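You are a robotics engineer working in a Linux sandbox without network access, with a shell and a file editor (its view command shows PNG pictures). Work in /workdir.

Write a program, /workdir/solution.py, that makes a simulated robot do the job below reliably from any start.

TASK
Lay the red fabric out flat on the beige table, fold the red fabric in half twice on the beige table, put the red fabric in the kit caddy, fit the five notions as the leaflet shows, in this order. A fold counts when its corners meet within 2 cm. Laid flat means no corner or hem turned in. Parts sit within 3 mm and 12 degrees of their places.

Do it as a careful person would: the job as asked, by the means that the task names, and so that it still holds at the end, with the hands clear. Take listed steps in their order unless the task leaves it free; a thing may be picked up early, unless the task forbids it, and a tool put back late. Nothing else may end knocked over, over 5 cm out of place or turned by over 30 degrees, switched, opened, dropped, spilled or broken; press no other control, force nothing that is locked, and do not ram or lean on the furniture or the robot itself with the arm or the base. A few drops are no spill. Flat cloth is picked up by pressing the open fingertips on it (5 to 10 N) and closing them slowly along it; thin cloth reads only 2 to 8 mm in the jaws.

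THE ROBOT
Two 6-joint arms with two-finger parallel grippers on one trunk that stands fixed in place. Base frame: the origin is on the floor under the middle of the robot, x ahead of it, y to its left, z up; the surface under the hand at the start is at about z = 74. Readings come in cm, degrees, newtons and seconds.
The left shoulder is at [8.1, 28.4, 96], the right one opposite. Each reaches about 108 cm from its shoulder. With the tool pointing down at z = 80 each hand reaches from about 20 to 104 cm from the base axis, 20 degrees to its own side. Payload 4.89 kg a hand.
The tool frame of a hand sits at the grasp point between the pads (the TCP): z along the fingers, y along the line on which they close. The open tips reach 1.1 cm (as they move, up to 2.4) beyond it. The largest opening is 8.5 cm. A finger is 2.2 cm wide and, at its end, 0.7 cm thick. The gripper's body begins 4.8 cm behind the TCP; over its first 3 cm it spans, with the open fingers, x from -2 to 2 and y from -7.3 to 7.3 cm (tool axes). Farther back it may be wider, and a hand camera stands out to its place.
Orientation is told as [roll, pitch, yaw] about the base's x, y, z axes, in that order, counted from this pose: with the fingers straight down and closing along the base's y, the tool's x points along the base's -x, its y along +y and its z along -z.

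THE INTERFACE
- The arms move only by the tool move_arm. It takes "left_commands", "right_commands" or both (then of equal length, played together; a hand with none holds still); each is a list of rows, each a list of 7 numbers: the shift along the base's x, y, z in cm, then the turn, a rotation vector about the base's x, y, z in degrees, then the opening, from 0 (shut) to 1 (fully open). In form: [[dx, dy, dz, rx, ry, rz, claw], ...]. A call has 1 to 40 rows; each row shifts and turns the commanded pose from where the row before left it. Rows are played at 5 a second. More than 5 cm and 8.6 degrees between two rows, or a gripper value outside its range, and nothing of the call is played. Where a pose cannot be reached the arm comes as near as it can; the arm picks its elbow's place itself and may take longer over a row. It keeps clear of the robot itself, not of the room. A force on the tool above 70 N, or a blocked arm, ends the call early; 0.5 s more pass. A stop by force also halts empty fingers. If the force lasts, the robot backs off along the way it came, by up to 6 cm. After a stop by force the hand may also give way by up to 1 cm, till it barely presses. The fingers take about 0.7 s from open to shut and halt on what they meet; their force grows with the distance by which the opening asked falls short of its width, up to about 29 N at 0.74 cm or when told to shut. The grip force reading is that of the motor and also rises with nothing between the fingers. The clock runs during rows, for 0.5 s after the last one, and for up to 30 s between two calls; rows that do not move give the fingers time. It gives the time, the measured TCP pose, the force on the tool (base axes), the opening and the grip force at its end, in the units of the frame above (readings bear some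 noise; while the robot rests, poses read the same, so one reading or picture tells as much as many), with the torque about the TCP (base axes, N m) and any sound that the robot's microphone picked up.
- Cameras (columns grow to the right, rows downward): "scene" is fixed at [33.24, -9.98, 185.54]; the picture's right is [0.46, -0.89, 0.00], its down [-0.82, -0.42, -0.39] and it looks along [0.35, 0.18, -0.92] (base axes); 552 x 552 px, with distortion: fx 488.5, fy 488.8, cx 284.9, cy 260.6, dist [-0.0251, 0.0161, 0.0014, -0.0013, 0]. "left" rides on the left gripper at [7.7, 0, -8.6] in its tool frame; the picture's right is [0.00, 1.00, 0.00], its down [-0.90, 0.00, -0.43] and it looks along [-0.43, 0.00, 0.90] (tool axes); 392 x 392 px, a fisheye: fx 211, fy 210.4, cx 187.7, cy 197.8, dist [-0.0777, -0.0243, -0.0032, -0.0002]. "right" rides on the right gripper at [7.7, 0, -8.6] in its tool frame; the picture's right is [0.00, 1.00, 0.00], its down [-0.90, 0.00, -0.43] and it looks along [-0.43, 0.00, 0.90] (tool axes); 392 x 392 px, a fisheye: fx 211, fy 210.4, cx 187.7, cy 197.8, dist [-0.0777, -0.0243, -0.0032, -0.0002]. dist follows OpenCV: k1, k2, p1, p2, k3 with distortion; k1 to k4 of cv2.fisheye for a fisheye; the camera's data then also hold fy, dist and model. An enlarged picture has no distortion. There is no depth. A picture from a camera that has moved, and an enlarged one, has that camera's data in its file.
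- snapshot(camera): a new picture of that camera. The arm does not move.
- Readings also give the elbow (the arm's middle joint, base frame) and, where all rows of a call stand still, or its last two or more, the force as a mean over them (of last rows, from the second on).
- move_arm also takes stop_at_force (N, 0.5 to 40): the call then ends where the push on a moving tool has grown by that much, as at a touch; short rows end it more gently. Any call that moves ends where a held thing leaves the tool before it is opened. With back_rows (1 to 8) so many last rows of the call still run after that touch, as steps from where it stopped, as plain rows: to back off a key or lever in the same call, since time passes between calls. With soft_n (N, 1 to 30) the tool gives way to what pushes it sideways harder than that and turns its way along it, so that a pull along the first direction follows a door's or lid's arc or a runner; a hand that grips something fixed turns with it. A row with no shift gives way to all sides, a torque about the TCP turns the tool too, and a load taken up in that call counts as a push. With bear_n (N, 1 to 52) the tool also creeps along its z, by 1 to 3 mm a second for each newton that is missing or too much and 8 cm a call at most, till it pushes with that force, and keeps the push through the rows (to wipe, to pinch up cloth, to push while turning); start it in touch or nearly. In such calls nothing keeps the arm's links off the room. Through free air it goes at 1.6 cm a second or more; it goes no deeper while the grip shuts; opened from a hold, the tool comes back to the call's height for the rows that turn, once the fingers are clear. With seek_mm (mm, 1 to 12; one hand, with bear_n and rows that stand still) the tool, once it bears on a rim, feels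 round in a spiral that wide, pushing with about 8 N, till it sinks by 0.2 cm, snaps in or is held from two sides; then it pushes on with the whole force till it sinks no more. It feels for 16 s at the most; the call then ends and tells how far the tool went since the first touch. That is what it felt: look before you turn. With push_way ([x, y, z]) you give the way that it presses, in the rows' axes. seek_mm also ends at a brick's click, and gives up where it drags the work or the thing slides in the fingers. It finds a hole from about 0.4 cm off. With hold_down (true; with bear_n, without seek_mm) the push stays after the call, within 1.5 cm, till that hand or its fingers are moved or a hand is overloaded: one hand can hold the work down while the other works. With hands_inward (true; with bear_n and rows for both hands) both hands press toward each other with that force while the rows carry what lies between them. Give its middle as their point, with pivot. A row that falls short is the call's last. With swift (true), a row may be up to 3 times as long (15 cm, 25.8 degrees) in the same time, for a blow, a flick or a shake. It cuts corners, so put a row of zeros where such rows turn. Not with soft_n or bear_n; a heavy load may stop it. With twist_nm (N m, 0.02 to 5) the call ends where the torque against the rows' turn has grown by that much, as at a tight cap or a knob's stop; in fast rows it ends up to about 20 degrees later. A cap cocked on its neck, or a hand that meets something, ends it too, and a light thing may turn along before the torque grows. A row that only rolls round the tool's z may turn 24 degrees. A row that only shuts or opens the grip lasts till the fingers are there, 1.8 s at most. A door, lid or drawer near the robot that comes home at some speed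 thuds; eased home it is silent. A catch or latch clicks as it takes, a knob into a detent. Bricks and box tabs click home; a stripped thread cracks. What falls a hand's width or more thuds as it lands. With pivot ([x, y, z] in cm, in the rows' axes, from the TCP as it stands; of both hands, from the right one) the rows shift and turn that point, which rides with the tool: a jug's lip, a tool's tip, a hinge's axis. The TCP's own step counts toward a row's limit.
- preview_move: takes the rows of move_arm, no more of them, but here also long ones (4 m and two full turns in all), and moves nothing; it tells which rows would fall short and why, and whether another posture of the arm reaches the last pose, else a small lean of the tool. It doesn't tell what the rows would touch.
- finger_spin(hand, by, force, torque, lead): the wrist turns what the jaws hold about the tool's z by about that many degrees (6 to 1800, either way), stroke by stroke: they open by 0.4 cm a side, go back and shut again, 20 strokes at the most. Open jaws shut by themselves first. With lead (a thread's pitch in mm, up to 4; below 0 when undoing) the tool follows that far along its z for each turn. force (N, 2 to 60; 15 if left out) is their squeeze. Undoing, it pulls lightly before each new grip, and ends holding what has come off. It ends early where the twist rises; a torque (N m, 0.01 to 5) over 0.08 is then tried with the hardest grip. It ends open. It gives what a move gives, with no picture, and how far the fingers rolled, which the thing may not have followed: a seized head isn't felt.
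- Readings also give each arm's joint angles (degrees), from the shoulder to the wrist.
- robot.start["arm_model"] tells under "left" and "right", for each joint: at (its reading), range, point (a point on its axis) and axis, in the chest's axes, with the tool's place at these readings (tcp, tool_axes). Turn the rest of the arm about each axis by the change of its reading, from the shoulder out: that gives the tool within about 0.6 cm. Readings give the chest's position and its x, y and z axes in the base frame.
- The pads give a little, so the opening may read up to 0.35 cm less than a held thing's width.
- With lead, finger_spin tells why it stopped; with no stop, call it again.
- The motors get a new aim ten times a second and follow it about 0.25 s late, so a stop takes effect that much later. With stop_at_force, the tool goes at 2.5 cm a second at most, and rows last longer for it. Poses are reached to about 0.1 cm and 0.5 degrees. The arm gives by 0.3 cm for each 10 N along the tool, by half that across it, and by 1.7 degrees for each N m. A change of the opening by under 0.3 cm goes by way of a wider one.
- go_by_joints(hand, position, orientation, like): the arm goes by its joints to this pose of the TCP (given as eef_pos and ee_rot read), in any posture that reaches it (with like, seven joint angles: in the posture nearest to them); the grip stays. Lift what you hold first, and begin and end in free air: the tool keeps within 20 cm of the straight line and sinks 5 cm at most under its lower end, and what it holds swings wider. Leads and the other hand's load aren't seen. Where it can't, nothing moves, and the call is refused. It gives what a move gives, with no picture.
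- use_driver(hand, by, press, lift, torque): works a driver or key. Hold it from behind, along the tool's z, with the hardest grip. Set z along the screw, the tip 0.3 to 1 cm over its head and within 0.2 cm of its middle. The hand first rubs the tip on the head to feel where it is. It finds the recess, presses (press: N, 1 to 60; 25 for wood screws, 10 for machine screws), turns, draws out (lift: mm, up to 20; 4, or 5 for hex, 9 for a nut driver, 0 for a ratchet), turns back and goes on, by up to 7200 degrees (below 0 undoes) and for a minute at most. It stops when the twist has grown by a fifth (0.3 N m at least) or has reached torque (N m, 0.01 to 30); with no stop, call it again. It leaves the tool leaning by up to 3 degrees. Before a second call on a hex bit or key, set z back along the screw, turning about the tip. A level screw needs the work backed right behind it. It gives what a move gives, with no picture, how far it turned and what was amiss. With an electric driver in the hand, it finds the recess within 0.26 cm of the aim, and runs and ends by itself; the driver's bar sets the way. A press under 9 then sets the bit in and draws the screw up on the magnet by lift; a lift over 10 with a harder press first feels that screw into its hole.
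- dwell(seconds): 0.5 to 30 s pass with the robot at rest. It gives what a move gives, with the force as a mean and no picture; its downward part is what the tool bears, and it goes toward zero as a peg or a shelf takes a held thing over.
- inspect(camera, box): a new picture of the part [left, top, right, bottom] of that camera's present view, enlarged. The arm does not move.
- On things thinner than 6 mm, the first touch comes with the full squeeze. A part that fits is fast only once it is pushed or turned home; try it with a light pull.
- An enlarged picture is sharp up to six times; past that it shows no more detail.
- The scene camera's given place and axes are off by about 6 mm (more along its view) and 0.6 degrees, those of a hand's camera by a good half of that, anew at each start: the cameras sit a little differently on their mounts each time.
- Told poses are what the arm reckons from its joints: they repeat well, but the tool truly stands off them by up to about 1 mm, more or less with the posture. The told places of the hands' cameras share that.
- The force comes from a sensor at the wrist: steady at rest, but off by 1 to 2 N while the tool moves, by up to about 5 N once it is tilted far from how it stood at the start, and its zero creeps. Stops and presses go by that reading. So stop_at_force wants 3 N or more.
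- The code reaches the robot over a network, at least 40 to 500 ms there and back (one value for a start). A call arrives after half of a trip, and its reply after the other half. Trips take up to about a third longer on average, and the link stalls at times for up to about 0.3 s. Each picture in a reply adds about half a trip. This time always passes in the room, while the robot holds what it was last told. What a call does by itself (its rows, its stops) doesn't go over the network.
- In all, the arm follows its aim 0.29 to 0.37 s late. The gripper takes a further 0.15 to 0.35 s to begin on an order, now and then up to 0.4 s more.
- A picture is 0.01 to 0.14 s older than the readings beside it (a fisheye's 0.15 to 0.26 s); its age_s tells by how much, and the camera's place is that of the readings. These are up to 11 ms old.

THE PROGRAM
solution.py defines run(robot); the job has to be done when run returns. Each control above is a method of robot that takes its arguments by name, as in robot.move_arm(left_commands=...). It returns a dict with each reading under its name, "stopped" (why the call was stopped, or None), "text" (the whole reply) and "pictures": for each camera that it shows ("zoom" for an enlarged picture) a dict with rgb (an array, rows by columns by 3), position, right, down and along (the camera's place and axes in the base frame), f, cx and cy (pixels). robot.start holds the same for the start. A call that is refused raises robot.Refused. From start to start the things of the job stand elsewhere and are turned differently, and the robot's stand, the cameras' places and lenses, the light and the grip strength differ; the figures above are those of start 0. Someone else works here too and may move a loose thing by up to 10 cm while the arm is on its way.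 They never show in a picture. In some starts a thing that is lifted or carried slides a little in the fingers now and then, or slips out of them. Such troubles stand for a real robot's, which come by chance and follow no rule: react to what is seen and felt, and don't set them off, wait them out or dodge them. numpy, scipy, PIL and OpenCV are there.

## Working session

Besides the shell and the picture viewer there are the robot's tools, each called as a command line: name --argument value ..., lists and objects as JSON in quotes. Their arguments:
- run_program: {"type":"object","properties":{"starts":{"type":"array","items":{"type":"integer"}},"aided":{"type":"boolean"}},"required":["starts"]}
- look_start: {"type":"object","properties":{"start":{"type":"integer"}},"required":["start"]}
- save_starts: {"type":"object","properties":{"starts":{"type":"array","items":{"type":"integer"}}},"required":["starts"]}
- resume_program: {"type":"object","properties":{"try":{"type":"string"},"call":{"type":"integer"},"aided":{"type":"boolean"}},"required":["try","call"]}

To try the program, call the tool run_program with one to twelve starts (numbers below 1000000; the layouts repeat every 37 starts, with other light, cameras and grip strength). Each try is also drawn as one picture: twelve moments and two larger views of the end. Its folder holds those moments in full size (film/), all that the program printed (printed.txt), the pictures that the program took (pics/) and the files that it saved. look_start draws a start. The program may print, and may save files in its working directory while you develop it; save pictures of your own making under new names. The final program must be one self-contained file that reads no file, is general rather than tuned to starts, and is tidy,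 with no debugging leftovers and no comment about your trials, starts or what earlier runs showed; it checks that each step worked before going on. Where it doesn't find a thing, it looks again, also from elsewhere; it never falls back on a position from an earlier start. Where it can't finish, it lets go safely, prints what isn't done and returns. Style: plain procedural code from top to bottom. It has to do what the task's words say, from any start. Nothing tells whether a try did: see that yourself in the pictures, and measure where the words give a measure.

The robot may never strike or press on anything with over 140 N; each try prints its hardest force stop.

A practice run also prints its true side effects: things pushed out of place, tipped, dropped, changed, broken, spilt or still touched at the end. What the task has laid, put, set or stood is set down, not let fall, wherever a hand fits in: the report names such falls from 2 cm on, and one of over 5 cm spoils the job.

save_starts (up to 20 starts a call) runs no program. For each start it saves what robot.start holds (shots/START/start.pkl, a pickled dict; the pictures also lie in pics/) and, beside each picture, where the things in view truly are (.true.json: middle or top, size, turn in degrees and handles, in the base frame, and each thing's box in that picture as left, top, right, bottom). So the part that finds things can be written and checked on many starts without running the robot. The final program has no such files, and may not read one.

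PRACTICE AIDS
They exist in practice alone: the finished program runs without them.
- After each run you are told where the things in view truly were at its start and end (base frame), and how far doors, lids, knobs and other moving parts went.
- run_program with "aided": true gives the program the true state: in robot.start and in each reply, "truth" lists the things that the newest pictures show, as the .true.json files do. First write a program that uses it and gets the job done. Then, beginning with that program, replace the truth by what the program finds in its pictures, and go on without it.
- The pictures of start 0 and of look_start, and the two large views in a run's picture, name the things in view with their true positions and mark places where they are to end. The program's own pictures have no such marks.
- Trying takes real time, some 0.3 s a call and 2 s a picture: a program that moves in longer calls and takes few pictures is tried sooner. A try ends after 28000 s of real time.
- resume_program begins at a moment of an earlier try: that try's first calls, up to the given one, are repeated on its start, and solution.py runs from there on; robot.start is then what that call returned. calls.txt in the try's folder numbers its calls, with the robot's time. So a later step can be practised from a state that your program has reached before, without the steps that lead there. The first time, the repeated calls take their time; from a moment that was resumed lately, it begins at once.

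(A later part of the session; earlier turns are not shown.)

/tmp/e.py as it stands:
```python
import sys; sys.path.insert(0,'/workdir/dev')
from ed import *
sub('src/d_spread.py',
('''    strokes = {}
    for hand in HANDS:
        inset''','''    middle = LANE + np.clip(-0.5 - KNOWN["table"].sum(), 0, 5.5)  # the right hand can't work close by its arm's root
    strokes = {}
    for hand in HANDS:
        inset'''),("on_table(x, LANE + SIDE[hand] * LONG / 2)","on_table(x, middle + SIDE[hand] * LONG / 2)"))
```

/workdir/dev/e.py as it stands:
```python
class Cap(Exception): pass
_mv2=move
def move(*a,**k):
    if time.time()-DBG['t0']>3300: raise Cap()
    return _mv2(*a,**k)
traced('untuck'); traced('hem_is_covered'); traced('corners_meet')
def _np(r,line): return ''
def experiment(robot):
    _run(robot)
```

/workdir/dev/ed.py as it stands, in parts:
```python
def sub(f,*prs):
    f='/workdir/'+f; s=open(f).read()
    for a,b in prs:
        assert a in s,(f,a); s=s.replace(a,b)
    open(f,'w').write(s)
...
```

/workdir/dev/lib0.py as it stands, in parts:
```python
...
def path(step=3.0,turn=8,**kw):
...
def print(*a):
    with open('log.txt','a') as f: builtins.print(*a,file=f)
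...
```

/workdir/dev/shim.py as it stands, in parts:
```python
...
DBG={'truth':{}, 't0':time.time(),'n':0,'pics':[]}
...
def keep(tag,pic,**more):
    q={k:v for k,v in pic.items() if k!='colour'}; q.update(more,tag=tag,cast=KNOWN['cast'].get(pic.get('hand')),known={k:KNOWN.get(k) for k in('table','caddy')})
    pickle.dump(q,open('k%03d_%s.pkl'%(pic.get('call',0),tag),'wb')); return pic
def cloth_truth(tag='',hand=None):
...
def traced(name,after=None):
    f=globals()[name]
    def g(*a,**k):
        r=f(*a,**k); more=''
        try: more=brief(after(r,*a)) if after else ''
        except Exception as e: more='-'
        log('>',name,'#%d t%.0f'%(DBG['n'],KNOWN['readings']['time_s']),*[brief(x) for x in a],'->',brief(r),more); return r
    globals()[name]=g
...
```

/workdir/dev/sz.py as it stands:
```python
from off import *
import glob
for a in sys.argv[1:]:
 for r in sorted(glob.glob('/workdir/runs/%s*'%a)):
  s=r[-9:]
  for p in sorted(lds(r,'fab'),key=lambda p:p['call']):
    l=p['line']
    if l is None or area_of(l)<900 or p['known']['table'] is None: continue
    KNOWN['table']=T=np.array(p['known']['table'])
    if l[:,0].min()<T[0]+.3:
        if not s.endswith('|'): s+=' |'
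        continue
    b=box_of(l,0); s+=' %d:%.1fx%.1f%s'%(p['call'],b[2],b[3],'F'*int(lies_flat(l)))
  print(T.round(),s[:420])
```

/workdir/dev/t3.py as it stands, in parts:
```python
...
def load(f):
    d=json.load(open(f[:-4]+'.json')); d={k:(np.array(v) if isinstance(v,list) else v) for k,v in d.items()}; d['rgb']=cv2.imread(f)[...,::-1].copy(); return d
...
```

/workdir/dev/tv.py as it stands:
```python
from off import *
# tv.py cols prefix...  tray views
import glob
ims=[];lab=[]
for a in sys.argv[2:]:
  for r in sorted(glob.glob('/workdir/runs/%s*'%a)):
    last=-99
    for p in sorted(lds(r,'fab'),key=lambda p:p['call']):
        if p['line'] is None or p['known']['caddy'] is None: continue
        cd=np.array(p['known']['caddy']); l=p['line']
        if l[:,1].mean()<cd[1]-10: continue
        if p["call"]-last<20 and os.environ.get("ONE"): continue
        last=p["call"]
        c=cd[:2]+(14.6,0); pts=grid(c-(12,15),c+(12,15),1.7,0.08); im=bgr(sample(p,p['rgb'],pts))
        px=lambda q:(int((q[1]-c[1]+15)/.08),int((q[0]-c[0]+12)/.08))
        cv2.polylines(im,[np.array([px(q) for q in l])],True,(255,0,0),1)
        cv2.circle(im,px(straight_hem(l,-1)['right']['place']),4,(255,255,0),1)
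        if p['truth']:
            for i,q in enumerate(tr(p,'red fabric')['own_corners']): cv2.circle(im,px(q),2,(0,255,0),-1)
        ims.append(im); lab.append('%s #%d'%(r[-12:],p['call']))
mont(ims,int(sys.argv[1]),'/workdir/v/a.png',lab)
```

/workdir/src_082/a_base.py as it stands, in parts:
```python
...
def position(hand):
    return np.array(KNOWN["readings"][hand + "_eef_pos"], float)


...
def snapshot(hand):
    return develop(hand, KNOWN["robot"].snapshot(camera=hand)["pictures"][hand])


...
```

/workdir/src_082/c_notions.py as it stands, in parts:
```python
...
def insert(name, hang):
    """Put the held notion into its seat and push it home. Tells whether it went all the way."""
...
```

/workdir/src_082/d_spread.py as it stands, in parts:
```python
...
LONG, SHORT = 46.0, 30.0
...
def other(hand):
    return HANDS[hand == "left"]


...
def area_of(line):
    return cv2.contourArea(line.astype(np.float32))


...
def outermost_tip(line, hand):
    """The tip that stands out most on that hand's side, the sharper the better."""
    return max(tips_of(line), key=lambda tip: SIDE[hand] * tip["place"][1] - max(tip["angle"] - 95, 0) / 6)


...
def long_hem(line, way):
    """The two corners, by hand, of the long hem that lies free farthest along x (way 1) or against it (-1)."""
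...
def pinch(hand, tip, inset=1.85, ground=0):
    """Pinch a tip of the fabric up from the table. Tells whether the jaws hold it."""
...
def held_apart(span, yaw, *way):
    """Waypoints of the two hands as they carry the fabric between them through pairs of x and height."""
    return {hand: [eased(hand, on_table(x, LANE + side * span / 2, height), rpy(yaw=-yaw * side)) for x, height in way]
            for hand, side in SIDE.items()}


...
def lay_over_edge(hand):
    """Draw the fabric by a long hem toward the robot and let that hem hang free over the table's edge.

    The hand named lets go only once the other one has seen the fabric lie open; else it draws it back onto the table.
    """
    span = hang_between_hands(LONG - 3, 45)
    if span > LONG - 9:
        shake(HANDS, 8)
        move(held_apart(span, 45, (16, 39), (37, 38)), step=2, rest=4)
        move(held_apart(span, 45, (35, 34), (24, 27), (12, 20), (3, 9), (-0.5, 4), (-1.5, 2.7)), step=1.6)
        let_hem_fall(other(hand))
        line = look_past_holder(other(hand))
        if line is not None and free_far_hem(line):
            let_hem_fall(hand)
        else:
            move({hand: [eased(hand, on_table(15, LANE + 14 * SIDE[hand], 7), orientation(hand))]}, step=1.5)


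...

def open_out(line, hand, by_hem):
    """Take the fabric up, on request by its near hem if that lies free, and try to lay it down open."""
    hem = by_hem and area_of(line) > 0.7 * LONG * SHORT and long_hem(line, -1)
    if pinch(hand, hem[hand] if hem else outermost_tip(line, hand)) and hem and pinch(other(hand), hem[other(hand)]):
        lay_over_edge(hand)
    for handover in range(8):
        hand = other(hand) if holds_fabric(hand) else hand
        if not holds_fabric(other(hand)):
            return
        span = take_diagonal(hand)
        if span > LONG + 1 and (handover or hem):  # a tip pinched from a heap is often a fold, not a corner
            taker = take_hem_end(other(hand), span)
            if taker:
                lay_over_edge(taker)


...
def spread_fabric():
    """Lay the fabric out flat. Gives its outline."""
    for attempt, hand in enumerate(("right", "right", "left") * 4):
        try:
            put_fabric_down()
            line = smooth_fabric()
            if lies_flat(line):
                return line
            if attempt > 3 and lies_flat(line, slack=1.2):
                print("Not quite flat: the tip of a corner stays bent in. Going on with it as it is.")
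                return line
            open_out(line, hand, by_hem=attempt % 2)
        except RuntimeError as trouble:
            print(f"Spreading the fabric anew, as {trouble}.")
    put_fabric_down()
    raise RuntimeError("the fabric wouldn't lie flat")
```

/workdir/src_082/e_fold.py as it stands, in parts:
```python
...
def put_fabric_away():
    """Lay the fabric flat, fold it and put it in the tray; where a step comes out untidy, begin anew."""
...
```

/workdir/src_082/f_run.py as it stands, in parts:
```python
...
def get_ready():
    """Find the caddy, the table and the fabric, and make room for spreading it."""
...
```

View /workdir/v/a.png

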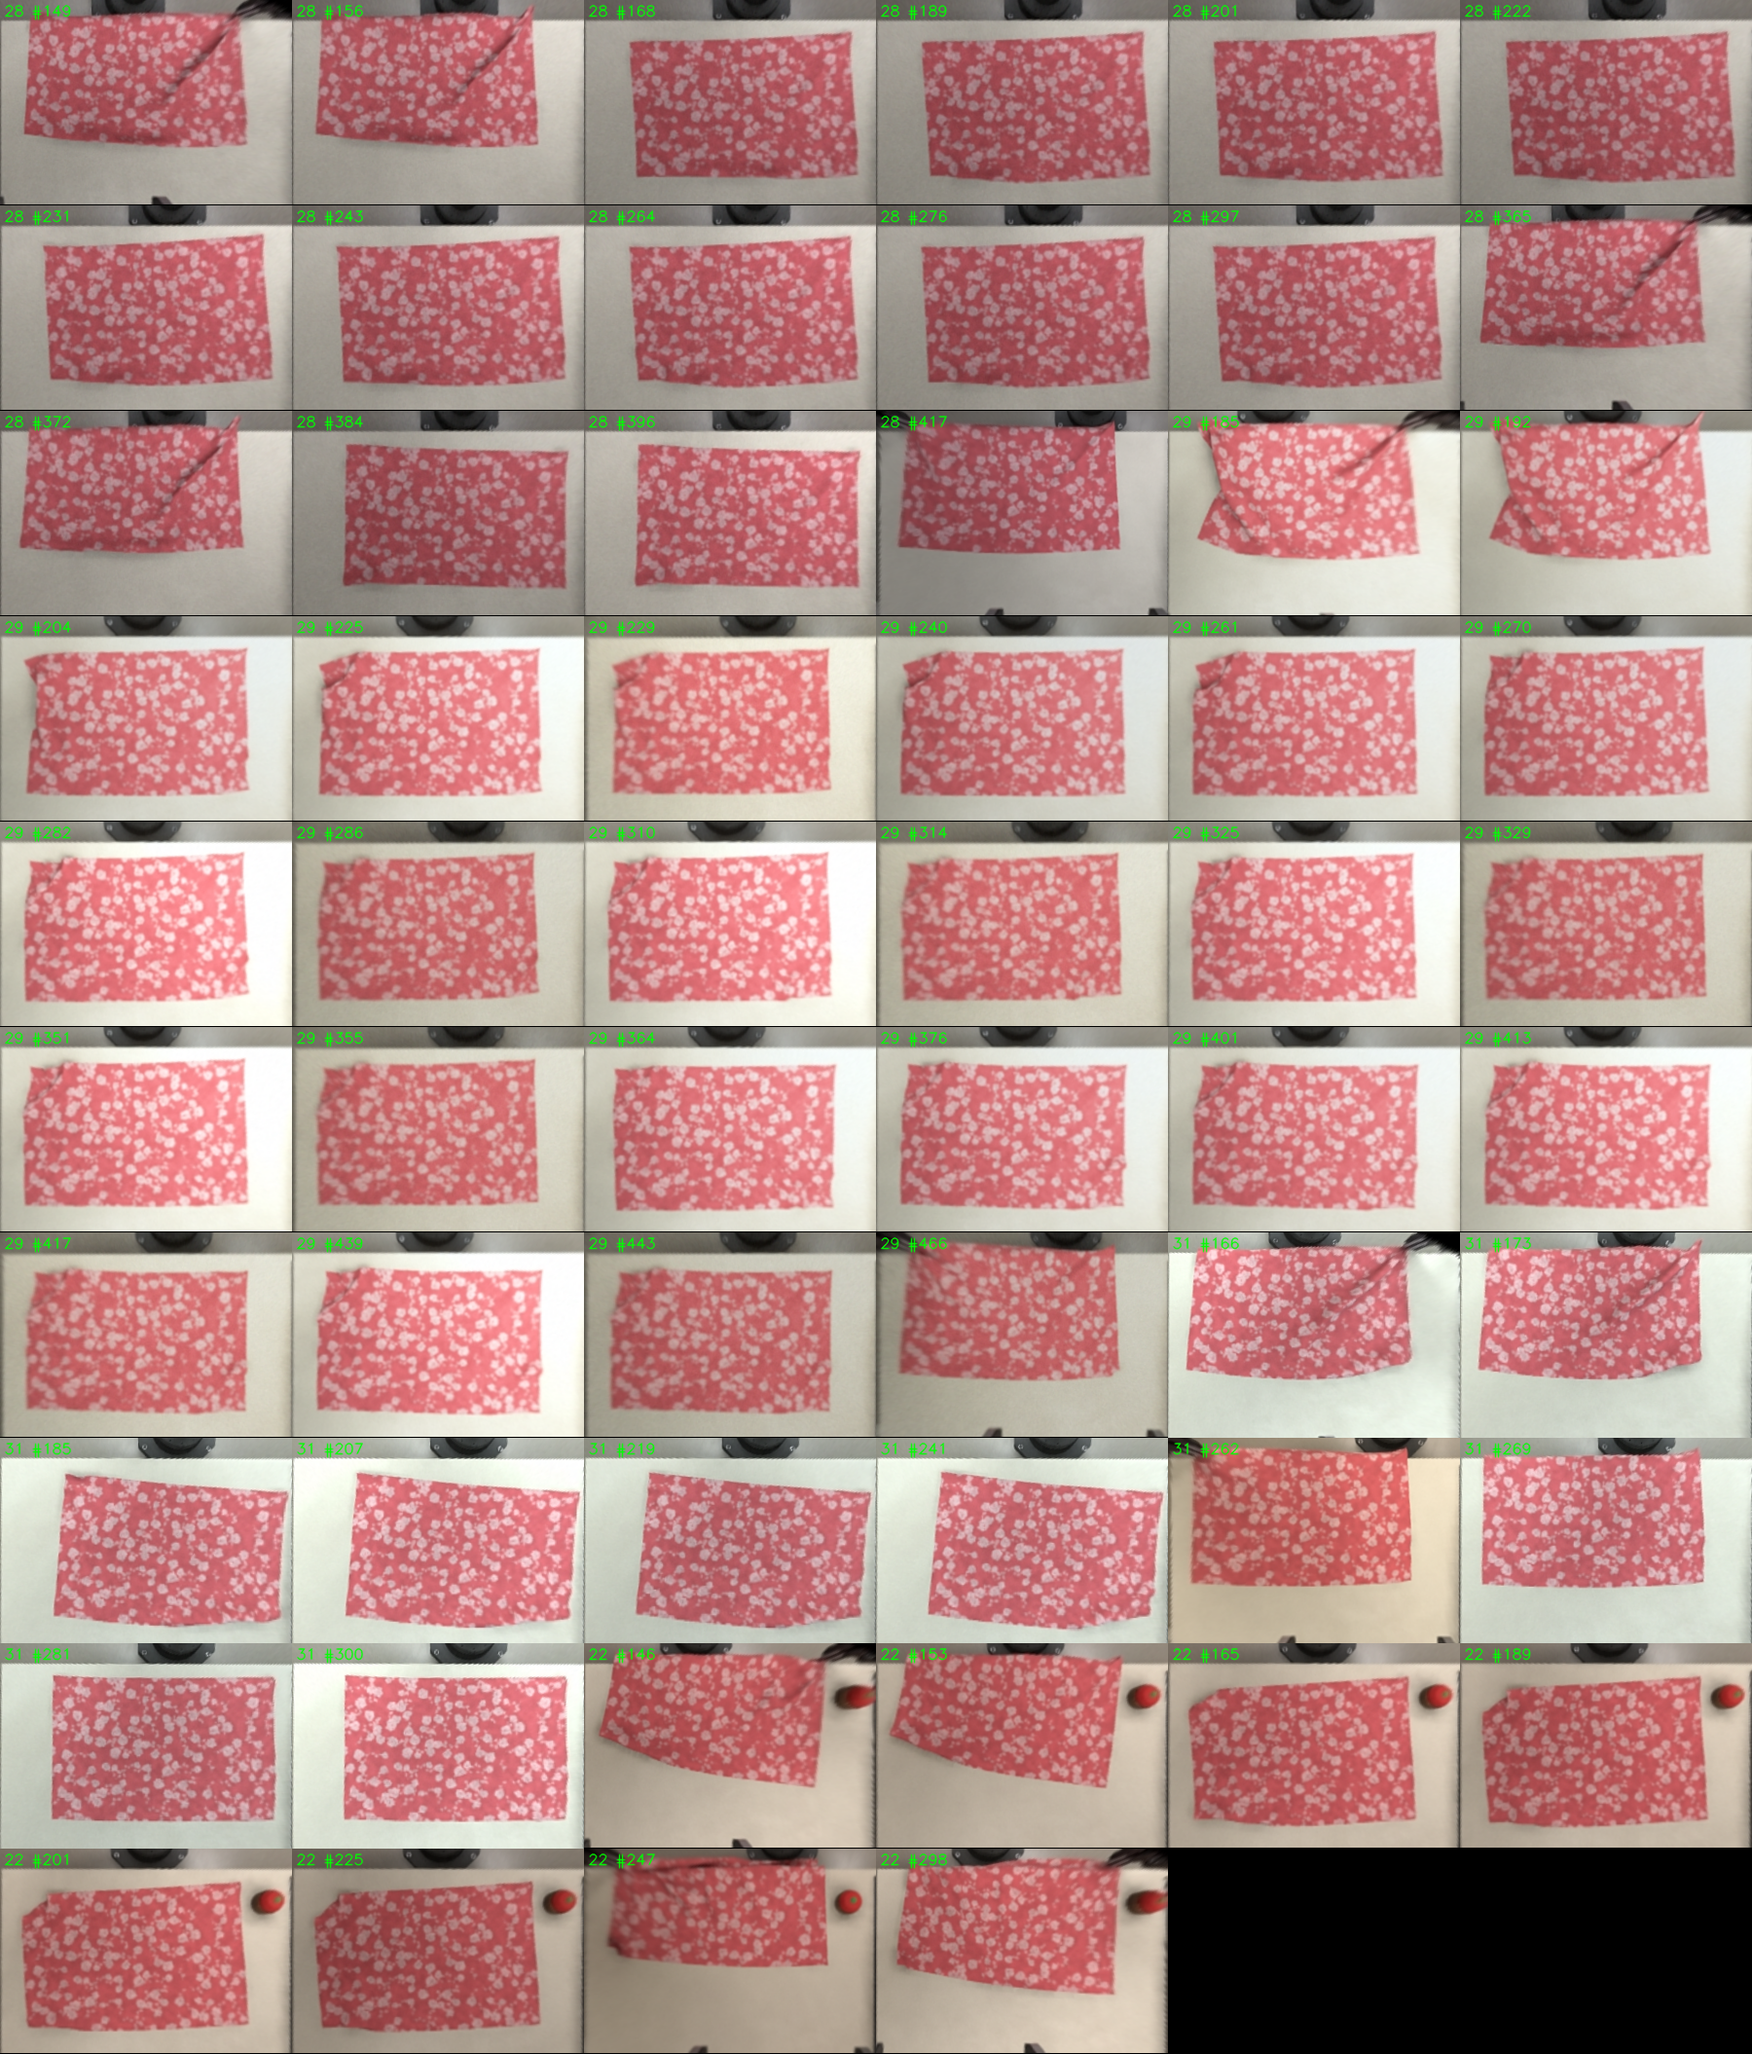

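```bash
cd /workdir && for v in src_059 src_072 src; do echo == $v; sed -n '/^def lay_over_edge/,/let_hem_fall(other/p' $v/d_spread.py | grep "move\|shake\|span ="; grep -n "inset = np.array" $v/d_spread.py; done; grep -n "held_apart(span, 45" runs/074_start121/*.py runs/075*/*.py 2>/dev/null | head; cd dev; python3 sz.py 059 074 076 | cut -c1-150; grep -n "hang_between_hands" -A8 ../runs/082_start24/log.txt | sed -n 20,34p | cut -c1-200;  grep -n "hang_between_hands.* 45 " -A5 ../runs/074_start121/log.txt | head -7 | cut -c1-200
```

```text
== src_059
    span = hang_between_hands(LONG - 3, 45)
        shake(HANDS, 8)
        move(held_apart(span, 45, (36, 35), (34, 31), (24, 27), (12, 20), (3, 9), (-0.5, 4), (-1.5, 2.7)), step=2)
376:        inset = np.array([-3.6 * way, -2.0 * SIDE[hand], 0])
== src_072
    span = hang_between_hands(LONG - 3, 45)
        shake(HANDS, 8)
        move(held_apart(span, 45, (36, 35), (34, 31), (24, 27), (12, 20), (3, 9), (-0.5, 4), (-1.5, 2.7)), step=2)
380:        inset = np.array([-3.6 * way, -2.0 * SIDE[hand], 0])
== src
    span = hang_between_hands(LONG - 3, 45)
        shake(HANDS, 8)
        move(held_apart(span, 45, (16, 39), (37, 38)), step=2, rest=4)
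        move(held_apart(span, 45, (35, 34), (24, 27), (12, 20), (3, 9), (-0.5, 4), (-1.5, 2.7)), step=1.6)
409:        inset = np.array([-3.6 * way, -2.0 * SIDE[hand], 0])
runs/074_start121/solution.py:1076:        move(held_apart(span, 45, (36, 35), (34, 31), (24, 27), (12, 20), (3, 9), (-0.5, 4), (-1.5, 2.7)), step=2)
runs/075_start129/solution.py:1076:        move(held_apart(span, 45, (36, 35), (34, 31), (24, 27), (12, 20), (3, 9), (-0.5, 4), (-1.5, 2.7)), step=2)
--
97:> hang_between_hands #139 t257 43.0 45 -> 40.69 
98-  #140 t=260 l14 [57.56, 3.59, 110.06] [-0.1, 0.2, -45.0] F[0.8, -0.2, 0.6] o0.21 r14 [57.49, -37.28, 110.03] [0.1, 0.2, 44.8] F[-0.2, 1.4, -0.5] o0.16
99-  #141 t=264 l17 [80.43, 3.46, 111.96] [4.6, -14.5, -45.1] F[-0.2, -0.2, 0.7] o0.21 r17 [80.45, -37.14, 112.02] [0.1, -0.2, 44.8] F[-0.6, 1.0, 0.0] o0.16
100-  #142 t=272 l36 [42.04, 3.46, 76.74] [-0.2, -0.3, -45.3] F[0.6, 0.1, 0.5] o0.21 r36 [42.05, -37.27, 76.71] [-0.3, 0.4, 45.3] F[-0.4, 1.0, 0.2] o0.16
101-  #143 t=274 r5 [42.05, -37.27, 76.72] [-0.3, 0.4, 45.3] F[-0.5, 1.0, 0.4] o2.97
102-  #144 t=276 r5 [41.06, -40.27, 78.69] [-0.2, 0.3, 45.3] F[-0.5, 0.8, -0.1] o2.97
103-  #145 t=278 r4 [41.04, -40.27, 88.02] [-0.3, 0.3, 45.3] F[-0.5, 0.4, -0.2] o2.97
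104-  #146 t=278 r1 [41.04, -40.27, 87.99] [-0.3, 0.4, 45.3] F[-0.3, 0.0, -0.1] o2.97
105-  #148 t=281 r9 [63.53, -29.79, 100.02] [0.0, -0.3, -0.2] F[-0.7, 0.5, -0.2] o8.51
--
202:> hang_between_hands #259 t501 43.0 45 -> 41.36 
203-  #260 t=505 l14 [57.52, 3.9, 110.1] [0.1, 0.0, -45.1] F[0.4, -0.3, 0.2] o0.16 r14 [57.52, -37.64, 110.01] [0.0, 0.1, 45.0] F[-0.3, 1.4, 0.4] o0.16
204-  #261 t=509 l17 [80.54, 3.85, 111.94] [3.7, -11.4, -45.2] F[-0.2, -0.2, 0.1] o0.16 r17 [80.41, -37.53, 112.01] [-0.4, -0.2, 45.1] F[-0.3, 1.1, 0.4] o0.16
205-  #262 t=517 l36 [41.96, 3.79, 76.67] [0.1, -0.1, -45.0] F[0.6, -0.2, 0.8] o0.16 r36 [42.04, -37.51, 76.7] [0.1, 0.1, 44.7] F[-0.1, 1.1, 0.4] o0.16
110:> hang_between_hands #143 t273 43.0 45 -> 41.15 
111-  #144 t=276 l14 [62.55, 3.62, 109.92] [-0.1, 0.2, -44.7] F[-0.4, 0.1, 0.1] o0.23 r14 [62.45, -37.55, 110.08] [-0.1, 0.1, 44.7] F[-0.4, 0.1, -1.2] o0.13
112-  #145 t=285 l40 [48.04, 3.6, 77.91] [0.4, -0.1, -45.0] F[-0.9, 0.2, -0.3] o0.23 r40 [48.07, -37.5, 77.98] [-0.1, 0.1, 44.7] F[-0.2, -0.2, -0.5] o0.13
113-  #146 t=286 l1 [47.03, 3.67, 76.76] [-0.1, -0.1, -45.0] F[-0.1, 0.5, -0.1] o0.23 r1 [47.02, -37.56, 76.7] [-0.1, 0.1, 45.3] F[-0.7, -0.4, -0.5] o0.13
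114-  #147 t=288 r5 [47.02, -37.57, 76.7] [0.4, 0.0, 45.3] F[-0.1, 0.1, -0.1] o2.99
115-  #148 t=290 r5 [46.04, -40.59, 78.67] [0.4, 0.0, 45.3] F[-0.6, -0.6, -0.6] o2.99Traceback (most recent call last):
  File "/workdir/dev/sz.py", line 14, in <module>
    print(T.round(),s[:420])
          ^
NameError: name 'T' is not defined
```

```bash
cd /workdir/dev; sed -i "s/^for a in sys.argv\[1:\]:/T=np.zeros(2)\nfor a in sys.argv[1:]:/" sz.py; python3 sz.py 055 072 074 076 | cut -c1-130; grep -n "^> \(pinch\|hang_b\)" ../runs/082_start24/log.txt | head -12 | cut -c1-150
```

```text
[ 44. -40.] 5_start74 | 178:28.7x45.0 197:28.9x45.0 208:28.7x45.0 227:28.7x45.1 | 266:29.1x45.2F 285:29.1x45.2F |
[ 54. -45.] 5_start76 | 177:29.0x45.0F 196:29.0x45.0F |
[ 44. -50.] 5_start77 | 159:28.8x45.0F 178:28.9x45.0F | 227:28.9x45.1F 246:28.9x45.0F | 300:28.9x45.1F 319:28.9x45.1F | 367:28.9x4
[ 48. -50.] 5_start78 | 160:29.3x45.4F 179:29.3x45.4F |
[ 54. -35.] 5_start79 | 200:27.7x45.0 204:27.7x45.0 214:27.5x44.8 218:27.7x45.1 228:27.7x44.3 232:27.8x44.5 242:27.9x45.1 246:27.9
[ 44. -45.] 5_start82 | 144:29.0x45.1F 163:29.1x45.1F |
[ 38. -45.] 5_start83 | 174:29.5x45.5F 193:29.5x45.5F 197:29.2x45.0F | 337:29.4x45.5F 356:29.4x45.6F |
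[ 48. -40.] 5_start85 | 209:29.3x45.4F 228:29.3x45.4F |
[ 49. -45.] 5_start86 | 239:29.4x45.6F 258:29.3x45.4F |
[ 38. -45.] 5_start87 | 158:29.5x45.5F 177:29.6x45.6F |
[ 48. -45.] 5_start89 | 160:29.4x45.5F 179:29.5x45.5F |
[ 59. -50.] 5_start90 151:33.0x48.4 161:32.7x46.6 | 227:28.8x45.2 246:28.8x45.0 257:28.9x45.2 276:28.9x45.0 | 303:28.9x45.2 322:28
[ 39. -45.] _start120 | 175:29.1x45.3F 179:29.0x45.0F 197:29.2x45.3F | 226:29.3x45.5F 245:29.3x45.5F |
[ 39. -45.] _start124 | 171:29.1x45.2F 190:29.1x45.2F |
[ 48. -45.] _start126 | 161:29.1x45.3F 180:29.1x45.3F |
[ 59. -50.] _start127 | 340:28.4x45.0 352:28.3x44.9 | 394:28.5x45.1 406:28.3x45.1 | 448:28.3x45.0 460:28.6x45.0 479:28.4x45.0 | 52
[ 53. -50.] _start128 | 161:29.4x45.2F 180:29.4x45.2F | 378:28.9x45.5 397:29.0x45.6 409:28.8x45.4 428:28.9x45.4 437:29.2x45.0 449:
[ 44. -50.] _start130 | 200:29.3x45.5F 219:29.3x45.5F |
[ 38. -40.] _start149 | 145:29.5x45.8F 164:29.5x45.7F | 328:29.6x45.7F 347:29.6x45.7F | 391:29.5x45.9F 410:29.5x45.9F |
[ 54. -45.] _start150 | 283:29.3x45.2F 287:29.1x45.0F 305:29.4x45.3F 309:29.1x45.0F |
[ 44. -50.] _start151 | 162:29.5x45.8F 166:29.1x45.2F 184:29.6x45.7F 188:29.1x45.2F |
[ 49. -50.] _start152 | 206:29.2x45.3F 210:29.1x45.2F 228:29.2x45.4F 232:29.1x45.2F |
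[ 44. -50.] _start154 | 161:28.8x44.7F 180:28.7x44.6F 184:29.2x45.2F |
[ 43. -45.] _start156 | 144:29.3x45.5 148:29.0x45.2 166:29.4x45.7 170:29.1x45.2 181:29.5x45.7 200:29.5x45.6 | 347:29.5x45.2 351:29
[ 49. -45.] _start121 | 172:29.3x45.2F 191:29.3x45.3F |
[ 48. -40.] _start122 | 338:29.0x45.2 359:29.0x45.5 371:29.0x45.5 392:29.0x45.6
[ 49. -45.] _start123 |
[ 49. -45.] _start125
[ 59. -50.] _start127 | 179:27.9x44.9 198:27.9x45.1 210:27.7x45.2 229:27.7x45.2 | 270:27.5x45.2 282:27.4x45.2 | 323:27.5x45.0 335:
[ 54. -50.] _start128 | 163:29.2x45.1F 182:29.2x45.2F |
[ 54. -50.] _start129
[ 44. -50.] _start130 | 162:28.9x45.0F 181:29.0x45.0F |
[ 54. -45.] _start150 | 208:29.4x45.4F 212:29.2x45.3F 230:29.4x45.4F 234:29.3x45.3F |
[ 49. -50.] _start152 | 168:29.3x45.2F 172:29.2x45.1F 190:29.2x45.2F 194:29.2x45.2F |
[ 53. -35.] _start153 | 253:29.5x45.6F 257:29.1x45.0F 275:29.4x45.5F 279:29.1x45.0F |
[ 43. -45.] _start156 | 245:29.3x45.5F 249:29.0x45.1F 267:29.4x45.7F |
[ 39. -45.] _start120 | 181:29.2x45.3F 200:29.3x45.3F |
[ 49. -40.] _start122 | 165:29.0x45.2F 184:29.1x45.3F |
[ 49. -45.] _start123 | 193:29.2x45.3F 197:29.2x45.2F 215:29.2x45.3F 219:29.2x45.2F |
[ 54. -50.] _start125 | 181:29.4x45.5F 200:29.4x45.4F 205:29.2x45.2F |
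[ 59. -50.] _start127 | 182:26.8x45.5 194:26.8x45.3 | 235:26.6x45.3 247:26.5x45.3 | 329:29.2x45.3 351:29.2x45.2 363:29.2x45.3 385:
[ 54. -50.] _start128 | 173:29.0x45.2F 192:29.0x45.1F |
[ 49. -45.] _start129 | 150:29.3x45.0 169:29.3x44.9 181:29.1x45.4F 200:29.2x45.4F |
[ 38. -40.] _start149 | 150:29.6x45.6F 169:29.6x45.6F |
[ 53. -45.] _start150 | 213:29.5x45.6F 217:29.2x45.2F 235:29.5x45.6F 239:29.1x45.2F |
[ 49. -50.] _start152 | 279:29.3x44.9F 298:29.3x44.8F |
[ 53. -35.] _start153 | 199:29.5x45.6F 203:29.2x45.3F 221:29.5x45.7F 225:29.2x45.2F |
[ 43. -45.] _start156 | 150:28.4x45.7 154:27.8x44.9 165:28.2x46.1 169:27.6x45.2 | 210:28.3x45.9 214:27.7x45.1 225:28.2x46.1 229:27
51:> pinch #92 t118 right {'place': [65.42, -31.66], 'inward': 134.84, 'angle': 87.05} -> True 
64:> hang_between_hands #105 t172 48.92 90 -> 48.92 
77:> hang_between_hands #118 t219 48.92 90 -> 48.92 
91:> pinch #135 t249 left {'place': [49.62, -5.97], 'inward': -12.41, 'angle': 91.23} 1.85 -> True 
97:> hang_between_hands #139 t257 43.0 45 -> 40.69 
136:> pinch #185 t351 right {'place': [48.15, -38.09], 'inward': 45.83, 'angle': 88.36} -> False 
165:> pinch #219 t417 left {'place': [75.73, 6.98], 'inward': -134.58, 'angle': 90.34} -> False 
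192:> pinch #251 t483 right {'place': [47.84, -37.94], 'inward': 47.03, 'angle': 85.82} -> True 
197:> pinch #255 t493 left {'place': [48.39, 7.02], 'inward': -46.17, 'angle': 79.15} -> True 
202:> hang_between_hands #259 t501 43.0 45 -> 41.36 
240:> pinch #304 t600 right {'place': [75.4, -38.78], 'inward': 131.45, 'angle': 90.86} -> True 
253:> hang_between_hands #317 t646 48.92 90 -> 48.92 
```

```bash
cd /workdir/dev; nproc; cat > chain.py <<'E'
import numpy as np, itertools
def rows(way,step):
    out=[np.array(way[0],float)]
    for w in way[1:]:
        n=max(1,int(np.ceil(np.linalg.norm(w-out[-1])/step-1e-6))); out+=list(np.linspace(out[-1],w,n+1)[1:])
    return out
tail=[(3,9),(-.5,4)]
def sw(*w): return [np.array(p,float) for p in w]+rows([w[-1],*tail],3)
C={'slow':rows([(37,37),(35,34),(24,27),(12,20),*tail],1.6),
 'fast5':rows([(37,36),(12,20),*tail],5),
 'jerk10':sw((37,36),(29,31),(21,25),(14,19)),
 'jerk14a':sw((37,36),(25,29),(15,19)),
 'jerk14b':sw((37,36),(24,31),(13,22),(8,15)),
 'jerk14c':sw((37,36),(27,27),(18,16)),
 'fl_a':sw((12,36),(24,36),(36,36),(27,28),(19,18)),
 'fl_b':sw((12,36),(24,36),(36,36),(36,35),(27,26),(19,17)),
 'fl_c':sw((12,36),(23,36),(34,36),(30,28),(22,19)),
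 'fl_d':sw((14,36),(22,36),(30,36),(24,30),(17,21)),
 'fl_e':sw((14,36),(22,36),(30,36),(30,33),(22,25),(15,18)),
 'fl_f':sw((4,36),(14,36),(24,36),(34,36),(27,28),(19,18)),
 'fl_g':sw((4,36),(14,36),(24,36),(34,36),(24,31),(15,21)),
 'fl_h':sw((10,36),(22,36),(34,36),(24,31),(15,21)),
 'fl_i':sw((10,36),(22,36),(34,36),(27,25),(20,14)),
}
P=list(itertools.product((30,50,70,90,110),(.4,.8),(0,1),(2.2,5.2)))
N=20; l=1.45; g=981.; B=g*1.8**3; dt=1.5e-4; k=2e7/2
nt=max(len(v) for v in C.values()); pre=5; nt=min(nt,24)
TR=np.array([[v[min(max(i-pre,0),len(v)-1)] for i in range(nt+pre+2)] for v in C.values()]); TR=np.repeat(TR,len(P),0)
Q=np.array(P*len(C)); M=len(Q); TR=TR[...,0]+1j*(TR[...,1]-Q[:,3:4])
rest=np.zeros((M,N-1)); rest[:,-1]=-np.radians(Q[:,0])*.7; rest[:,-2]=-np.radians(Q[:,0])*.3
ang=-np.pi/2+np.c_[np.zeros(M),np.cumsum(rest,1)]; z=TR[:,:1]+np.c_[np.zeros(M),np.cumsum(l*np.exp(1j*ang),1)]; v=0*z; h=TR[:,0].copy(); h2=h.copy()
for it in range(int((nt+pre)*.2/dt)):
    t=it*dt/.2; i=int(t); h+=(TR[:,i]+(TR[:,i+1]-TR[:,i])*(t-i)-h)*dt/.08; h2+=(h-h2)*dt/.06; z[:,0]=h2; v[:,0]=(h-h2)/.06
    d=np.diff(z); L=abs(d); u=d/L; dv=np.diff(v)*u.conj(); th=np.angle(u[:,1:]*u[:,:-1].conj()); m=B/l/l*(th-rest+.002*np.diff(dv.imag)/l)
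    sh=np.zeros((M,N)); sh[:,1:]+=m; sh[:,:-1]-=m
    f=(k*(L-l)+300*dv.real+1j*sh/l)*u; a=np.full(z.shape,-1j*g); a[:,:-1]+=f; a[:,1:]-=f
    vn=(v[:,1:]*u.conj()).imag; a[:,1:]-=Q[:,2:3]*g*vn*abs(vn)/140**2*1j*u; a-=(.5 if t>pre else 8)*v
    v+=a*dt; hit=z.imag+v.imag*dt<0; J=np.where(hit,np.maximum(-v.imag,0),0)
    v=v+1j*J-np.sign(v.real)*np.minimum(abs(v.real),Q[:,1:2]*J); z+=v*dt
ok=((z[:,-1]-z[:,-2]).real>0)&(z[:,-1].real>=z.real.max(1)-.01)
for n,o,x in zip(C,ok.reshape(len(C),5,-1),z[:,-1].real.reshape(len(C),-1)): print(n.ljust(8),o.sum(1),np.median(x).round(1))
E
time python3 chain.py
```

```text
2
slow     [8 8 8 4 0] 29.5
fast5    [8 8 8 6 2] 27.9
jerk10   [8 8 8 8 7] 28.0
jerk14a  [8 8 8 8 7] 27.9
jerk14b  [6 6 6 6 6] 23.8
jerk14c  [8 8 8 6 3] 28.0
fl_a     [8 8 8 8 7] 28.0
fl_b     [8 8 8 8 8] 28.0
fl_c     [8 8 8 7 6] 28.0
fl_d     [8 8 8 8 7] 27.5
fl_e     [8 8 8 8 7] 27.9
fl_f     [8 8 8 8 6] 28.0
fl_g     [8 8 8 8 8] 24.9
fl_h     [7 7 7 7 7] 24.9
fl_i     [8 8 8 6 4] 28.0
real	0m30.119s
user	0m28.175s
sys	0m1.819s
```

```bash
cd /workdir/dev; python3 - <<'E'
s=open('chain.py').read()
a=s.index("C={"); b=s.index("P=list")
s=s[:a]+'''C={'jerk10':sw((37,36),(29,31),(21,25),(14,19)),
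'j10b':sw((36,36),(27,31),(18,25),(11,18)),
'j10c':sw((36,36),(28,32),(20,27),(12,20)),
'j12':sw((36,36),(26,30),(16,23),(9,16)),
'j7':sw((36,36),(30,32),(24,28),(18,24),(12,19)),
 'fl_b':sw((12,36),(24,36),(36,36),(36,35),(27,26),(19,17)),
 'fl_b2':sw((14,36),(24,36),(34,36),(35,35),(26,28),(17,21)),
 'fl_b3':sw((14,36),(24,36),(34,36),(33,34),(24,27),(15,20)),
 'fl_b4':sw((14,36),(21,36),(28,36),(35,36),(27,31),(19,25),(12,19)),
 'fl_b5':sw((14,36),(24,36),(34,36),(34,36),(26,31),(18,25),(11,18)),
 'fl_b6':sw((14,36),(24,36),(34,36),(30,33),(22,27),(14,20)),
 'fl_g':sw((4,36),(14,36),(24,36),(34,36),(24,31),(15,21)),
}
'''+s[b:].replace("(30,50,70,90,110)","(-60,0,90,110,125)")
open('chain.py','w').write(s)
E
python3 chain.py; for s in 20 24 28 31; do python3 -c "
import json,glob;print(json.load(open(sorted(glob.glob('/workdir/runs/082_start$s/pics/*left*.json'))[0]))['f'])"; done;  for s in 127 156; do python3 -c "
import json,glob;print(json.load(open(sorted(glob.glob('/workdir/runs/076_start$s/pics/*left*.json'))[0]))['f'])"; done
```

```text
jerk10   [8 8 8 7 5] 28.0
j10b     [7 8 7 6 5] 26.5
j10c     [7 7 7 4 4] 26.1
j12      [8 8 7 7 6] 26.6
j7       [8 8 7 4 3] 27.9
fl_b     [8 8 8 8 8] 28.0
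fl_b2    [6 7 6 6 6] 23.6
fl_b3    [8 8 7 7 7] 25.1
fl_b4    [7 8 7 7 6] 24.7
fl_b5    [8 8 8 8 7] 24.5
fl_b6    [8 8 8 8 7] 25.5
fl_g     [8 8 8 8 8] 24.7
211.0
211.0
211.0
211.0
211.0
211.0
```

```bash
cd /workdir/dev; python3 tv.py 4 082_start22 082_start23 082_start30 082_start26 082_start21 082_start25
```

```text
(no output)
```

View /workdir/v/a.png

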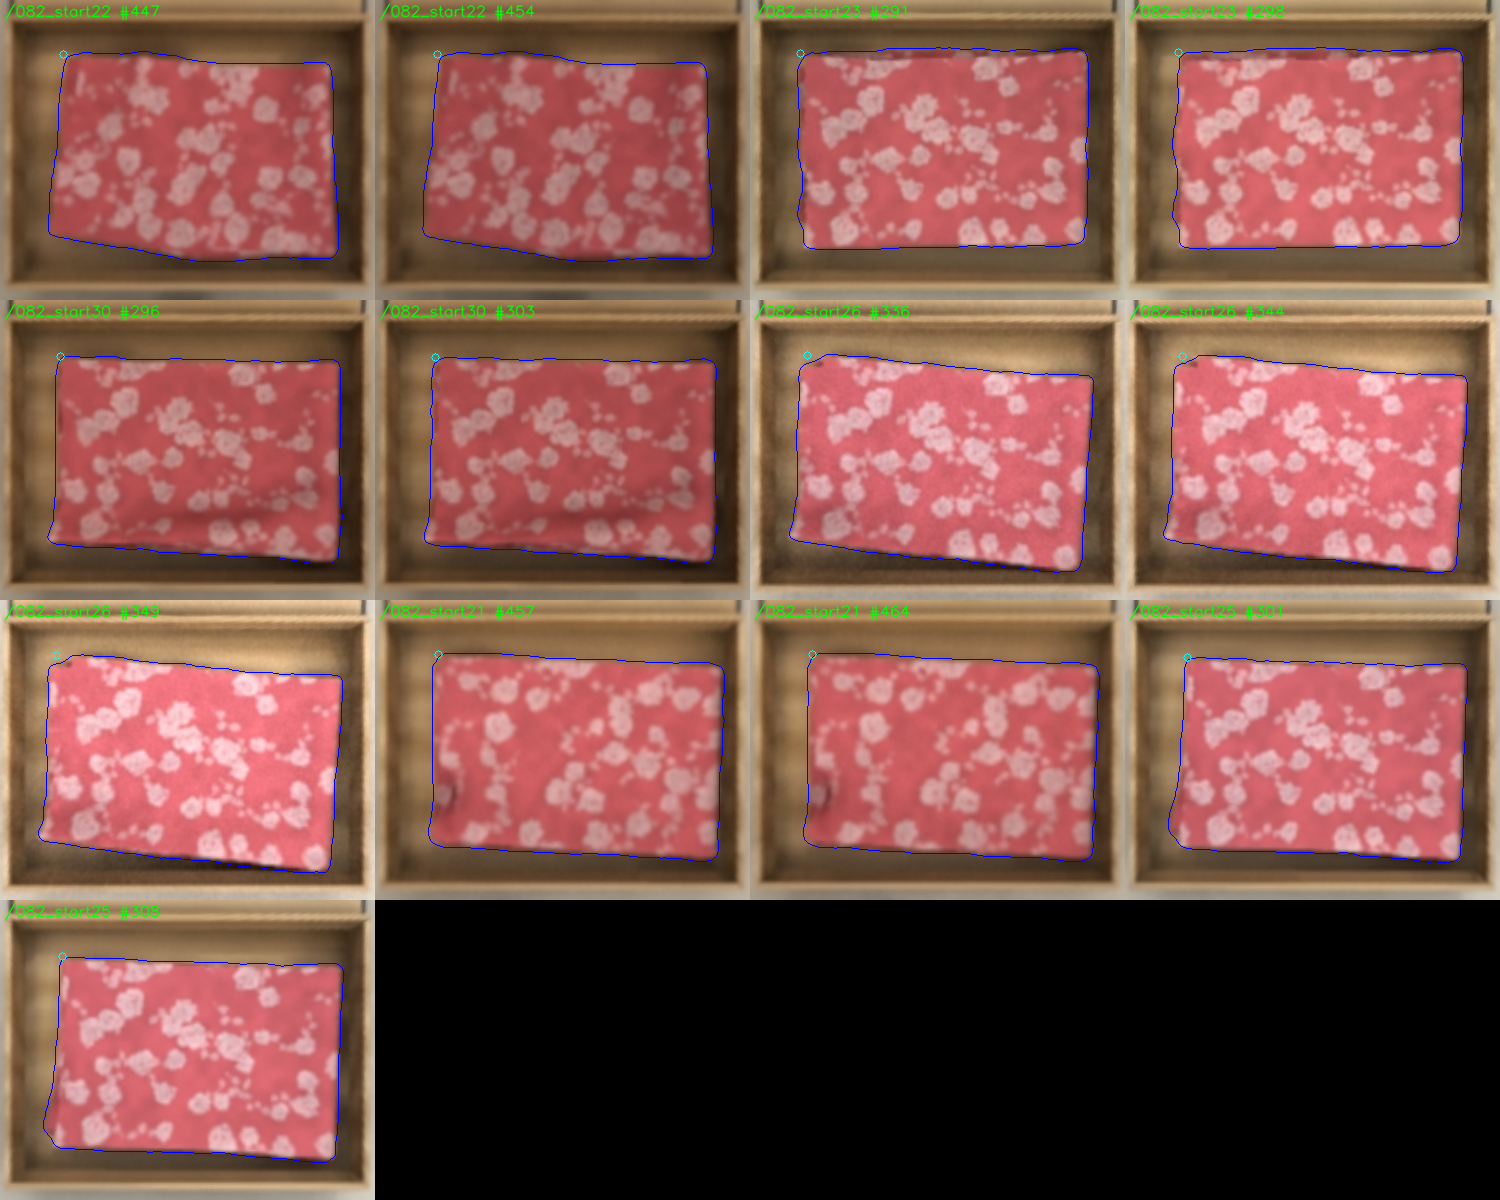

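```bash
cd /workdir && python3 - <<'E'
import sys; sys.path.insert(0,'dev')
from ed import *
sub('src/d_spread.py',
('''        move(held_apart(span, 45, (16, 39), (37, 38)), step=2, rest=4)
        move(held_apart(span, 45, (35, 34), (24, 27), (12, 20), (3, 9), (-0.5, 4), (-1.5, 2.7)), step=1.6)
''','''        move(held_apart(span, 45, (10, 37)), step=2, rest=2)
        swing = ((22, 37), (35, 36), (35, 35), (26, 27), (18, 19), (12, 16), (7, 13))
        move(held_apart(span, 45, *swing), step=14, turn=24, swift=True)
        move(held_apart(span, 45, (3, 9), (-0.5, 4), (-1.5, 2.7)), step=1.6)
'''),
('"""Draw the fabric by a long hem toward the robot and let that hem hang free over the table\'s edge.',
 '"""Swing the fabric out by a long hem, draw it back and let that hem hang free over the table\'s edge.'),
('''def open_out(line, hand, by_hem):
    """Take the fabric up, on request by its near hem if that lies free, and try to lay it down open."""
    hem = by_hem and area_of(line) > 0.7 * LONG * SHORT and long_hem(line, -1)
    if pinch(hand, hem[hand] if hem else outermost_tip(line, hand)) and hem and pinch(other(hand), hem[other(hand)]):
        lay_over_edge(hand)
''','''def open_out(line, hand, way):
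    """Take the fabric up and try to lay it down open: by its far (way 1) or near (-1) hem if free, else by a tip."""
    hem = way and area_of(line) > 0.7 * LONG * SHORT and long_hem(line, way)
    if not hem:
        pinch(hand, outermost_tip(line, hand))
    elif all(pinch(each, hem[each]) or pinch(each, hem[each], 2.5) for each in (hand, other(hand))):
        lay_over_edge(hand)
'''),
("open_out(line, hand, by_hem=attempt % 2)","open_out(line, hand, way=(0, 1, -1)[attempt % 3])"),
('''enumerate(("right", "right", "left") * 4)''','''enumerate(("right", "left") * 6)'''))
E
cat > dev/e_fab2.py <<'E'
class Cap(Exception): pass
_mv0=move
WATCH=[0]
def move(ways,*a,**k):
    if time.time()-DBG['t0']>1250: raise Cap()
    r=_mv0(ways,*a,**k)
    if WATCH[0] and not k.get('stop_at_force') and min(position(h)[2] for h in ways)<90: keep('w',snapshot(list(ways)[-1])); cloth_truth('w#%d'%DBG['n'])
    return r
def watched(name):
    f=globals()[name]
    def g(*a):
        WATCH[0]=1
        try: return f(*a)
        finally: WATCH[0]=0
    globals()[name]=g
watched('fold_crosswise'); watched('stow_packet')
traced('untuck'); traced('hem_is_covered'); traced('corners_meet')
def experiment(robot):
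    get_ready()
    put_fabric_away()
E
cp dev/e_fab2.py dev/e.py; bash dev/b.sh
```

```text
(no output)
```

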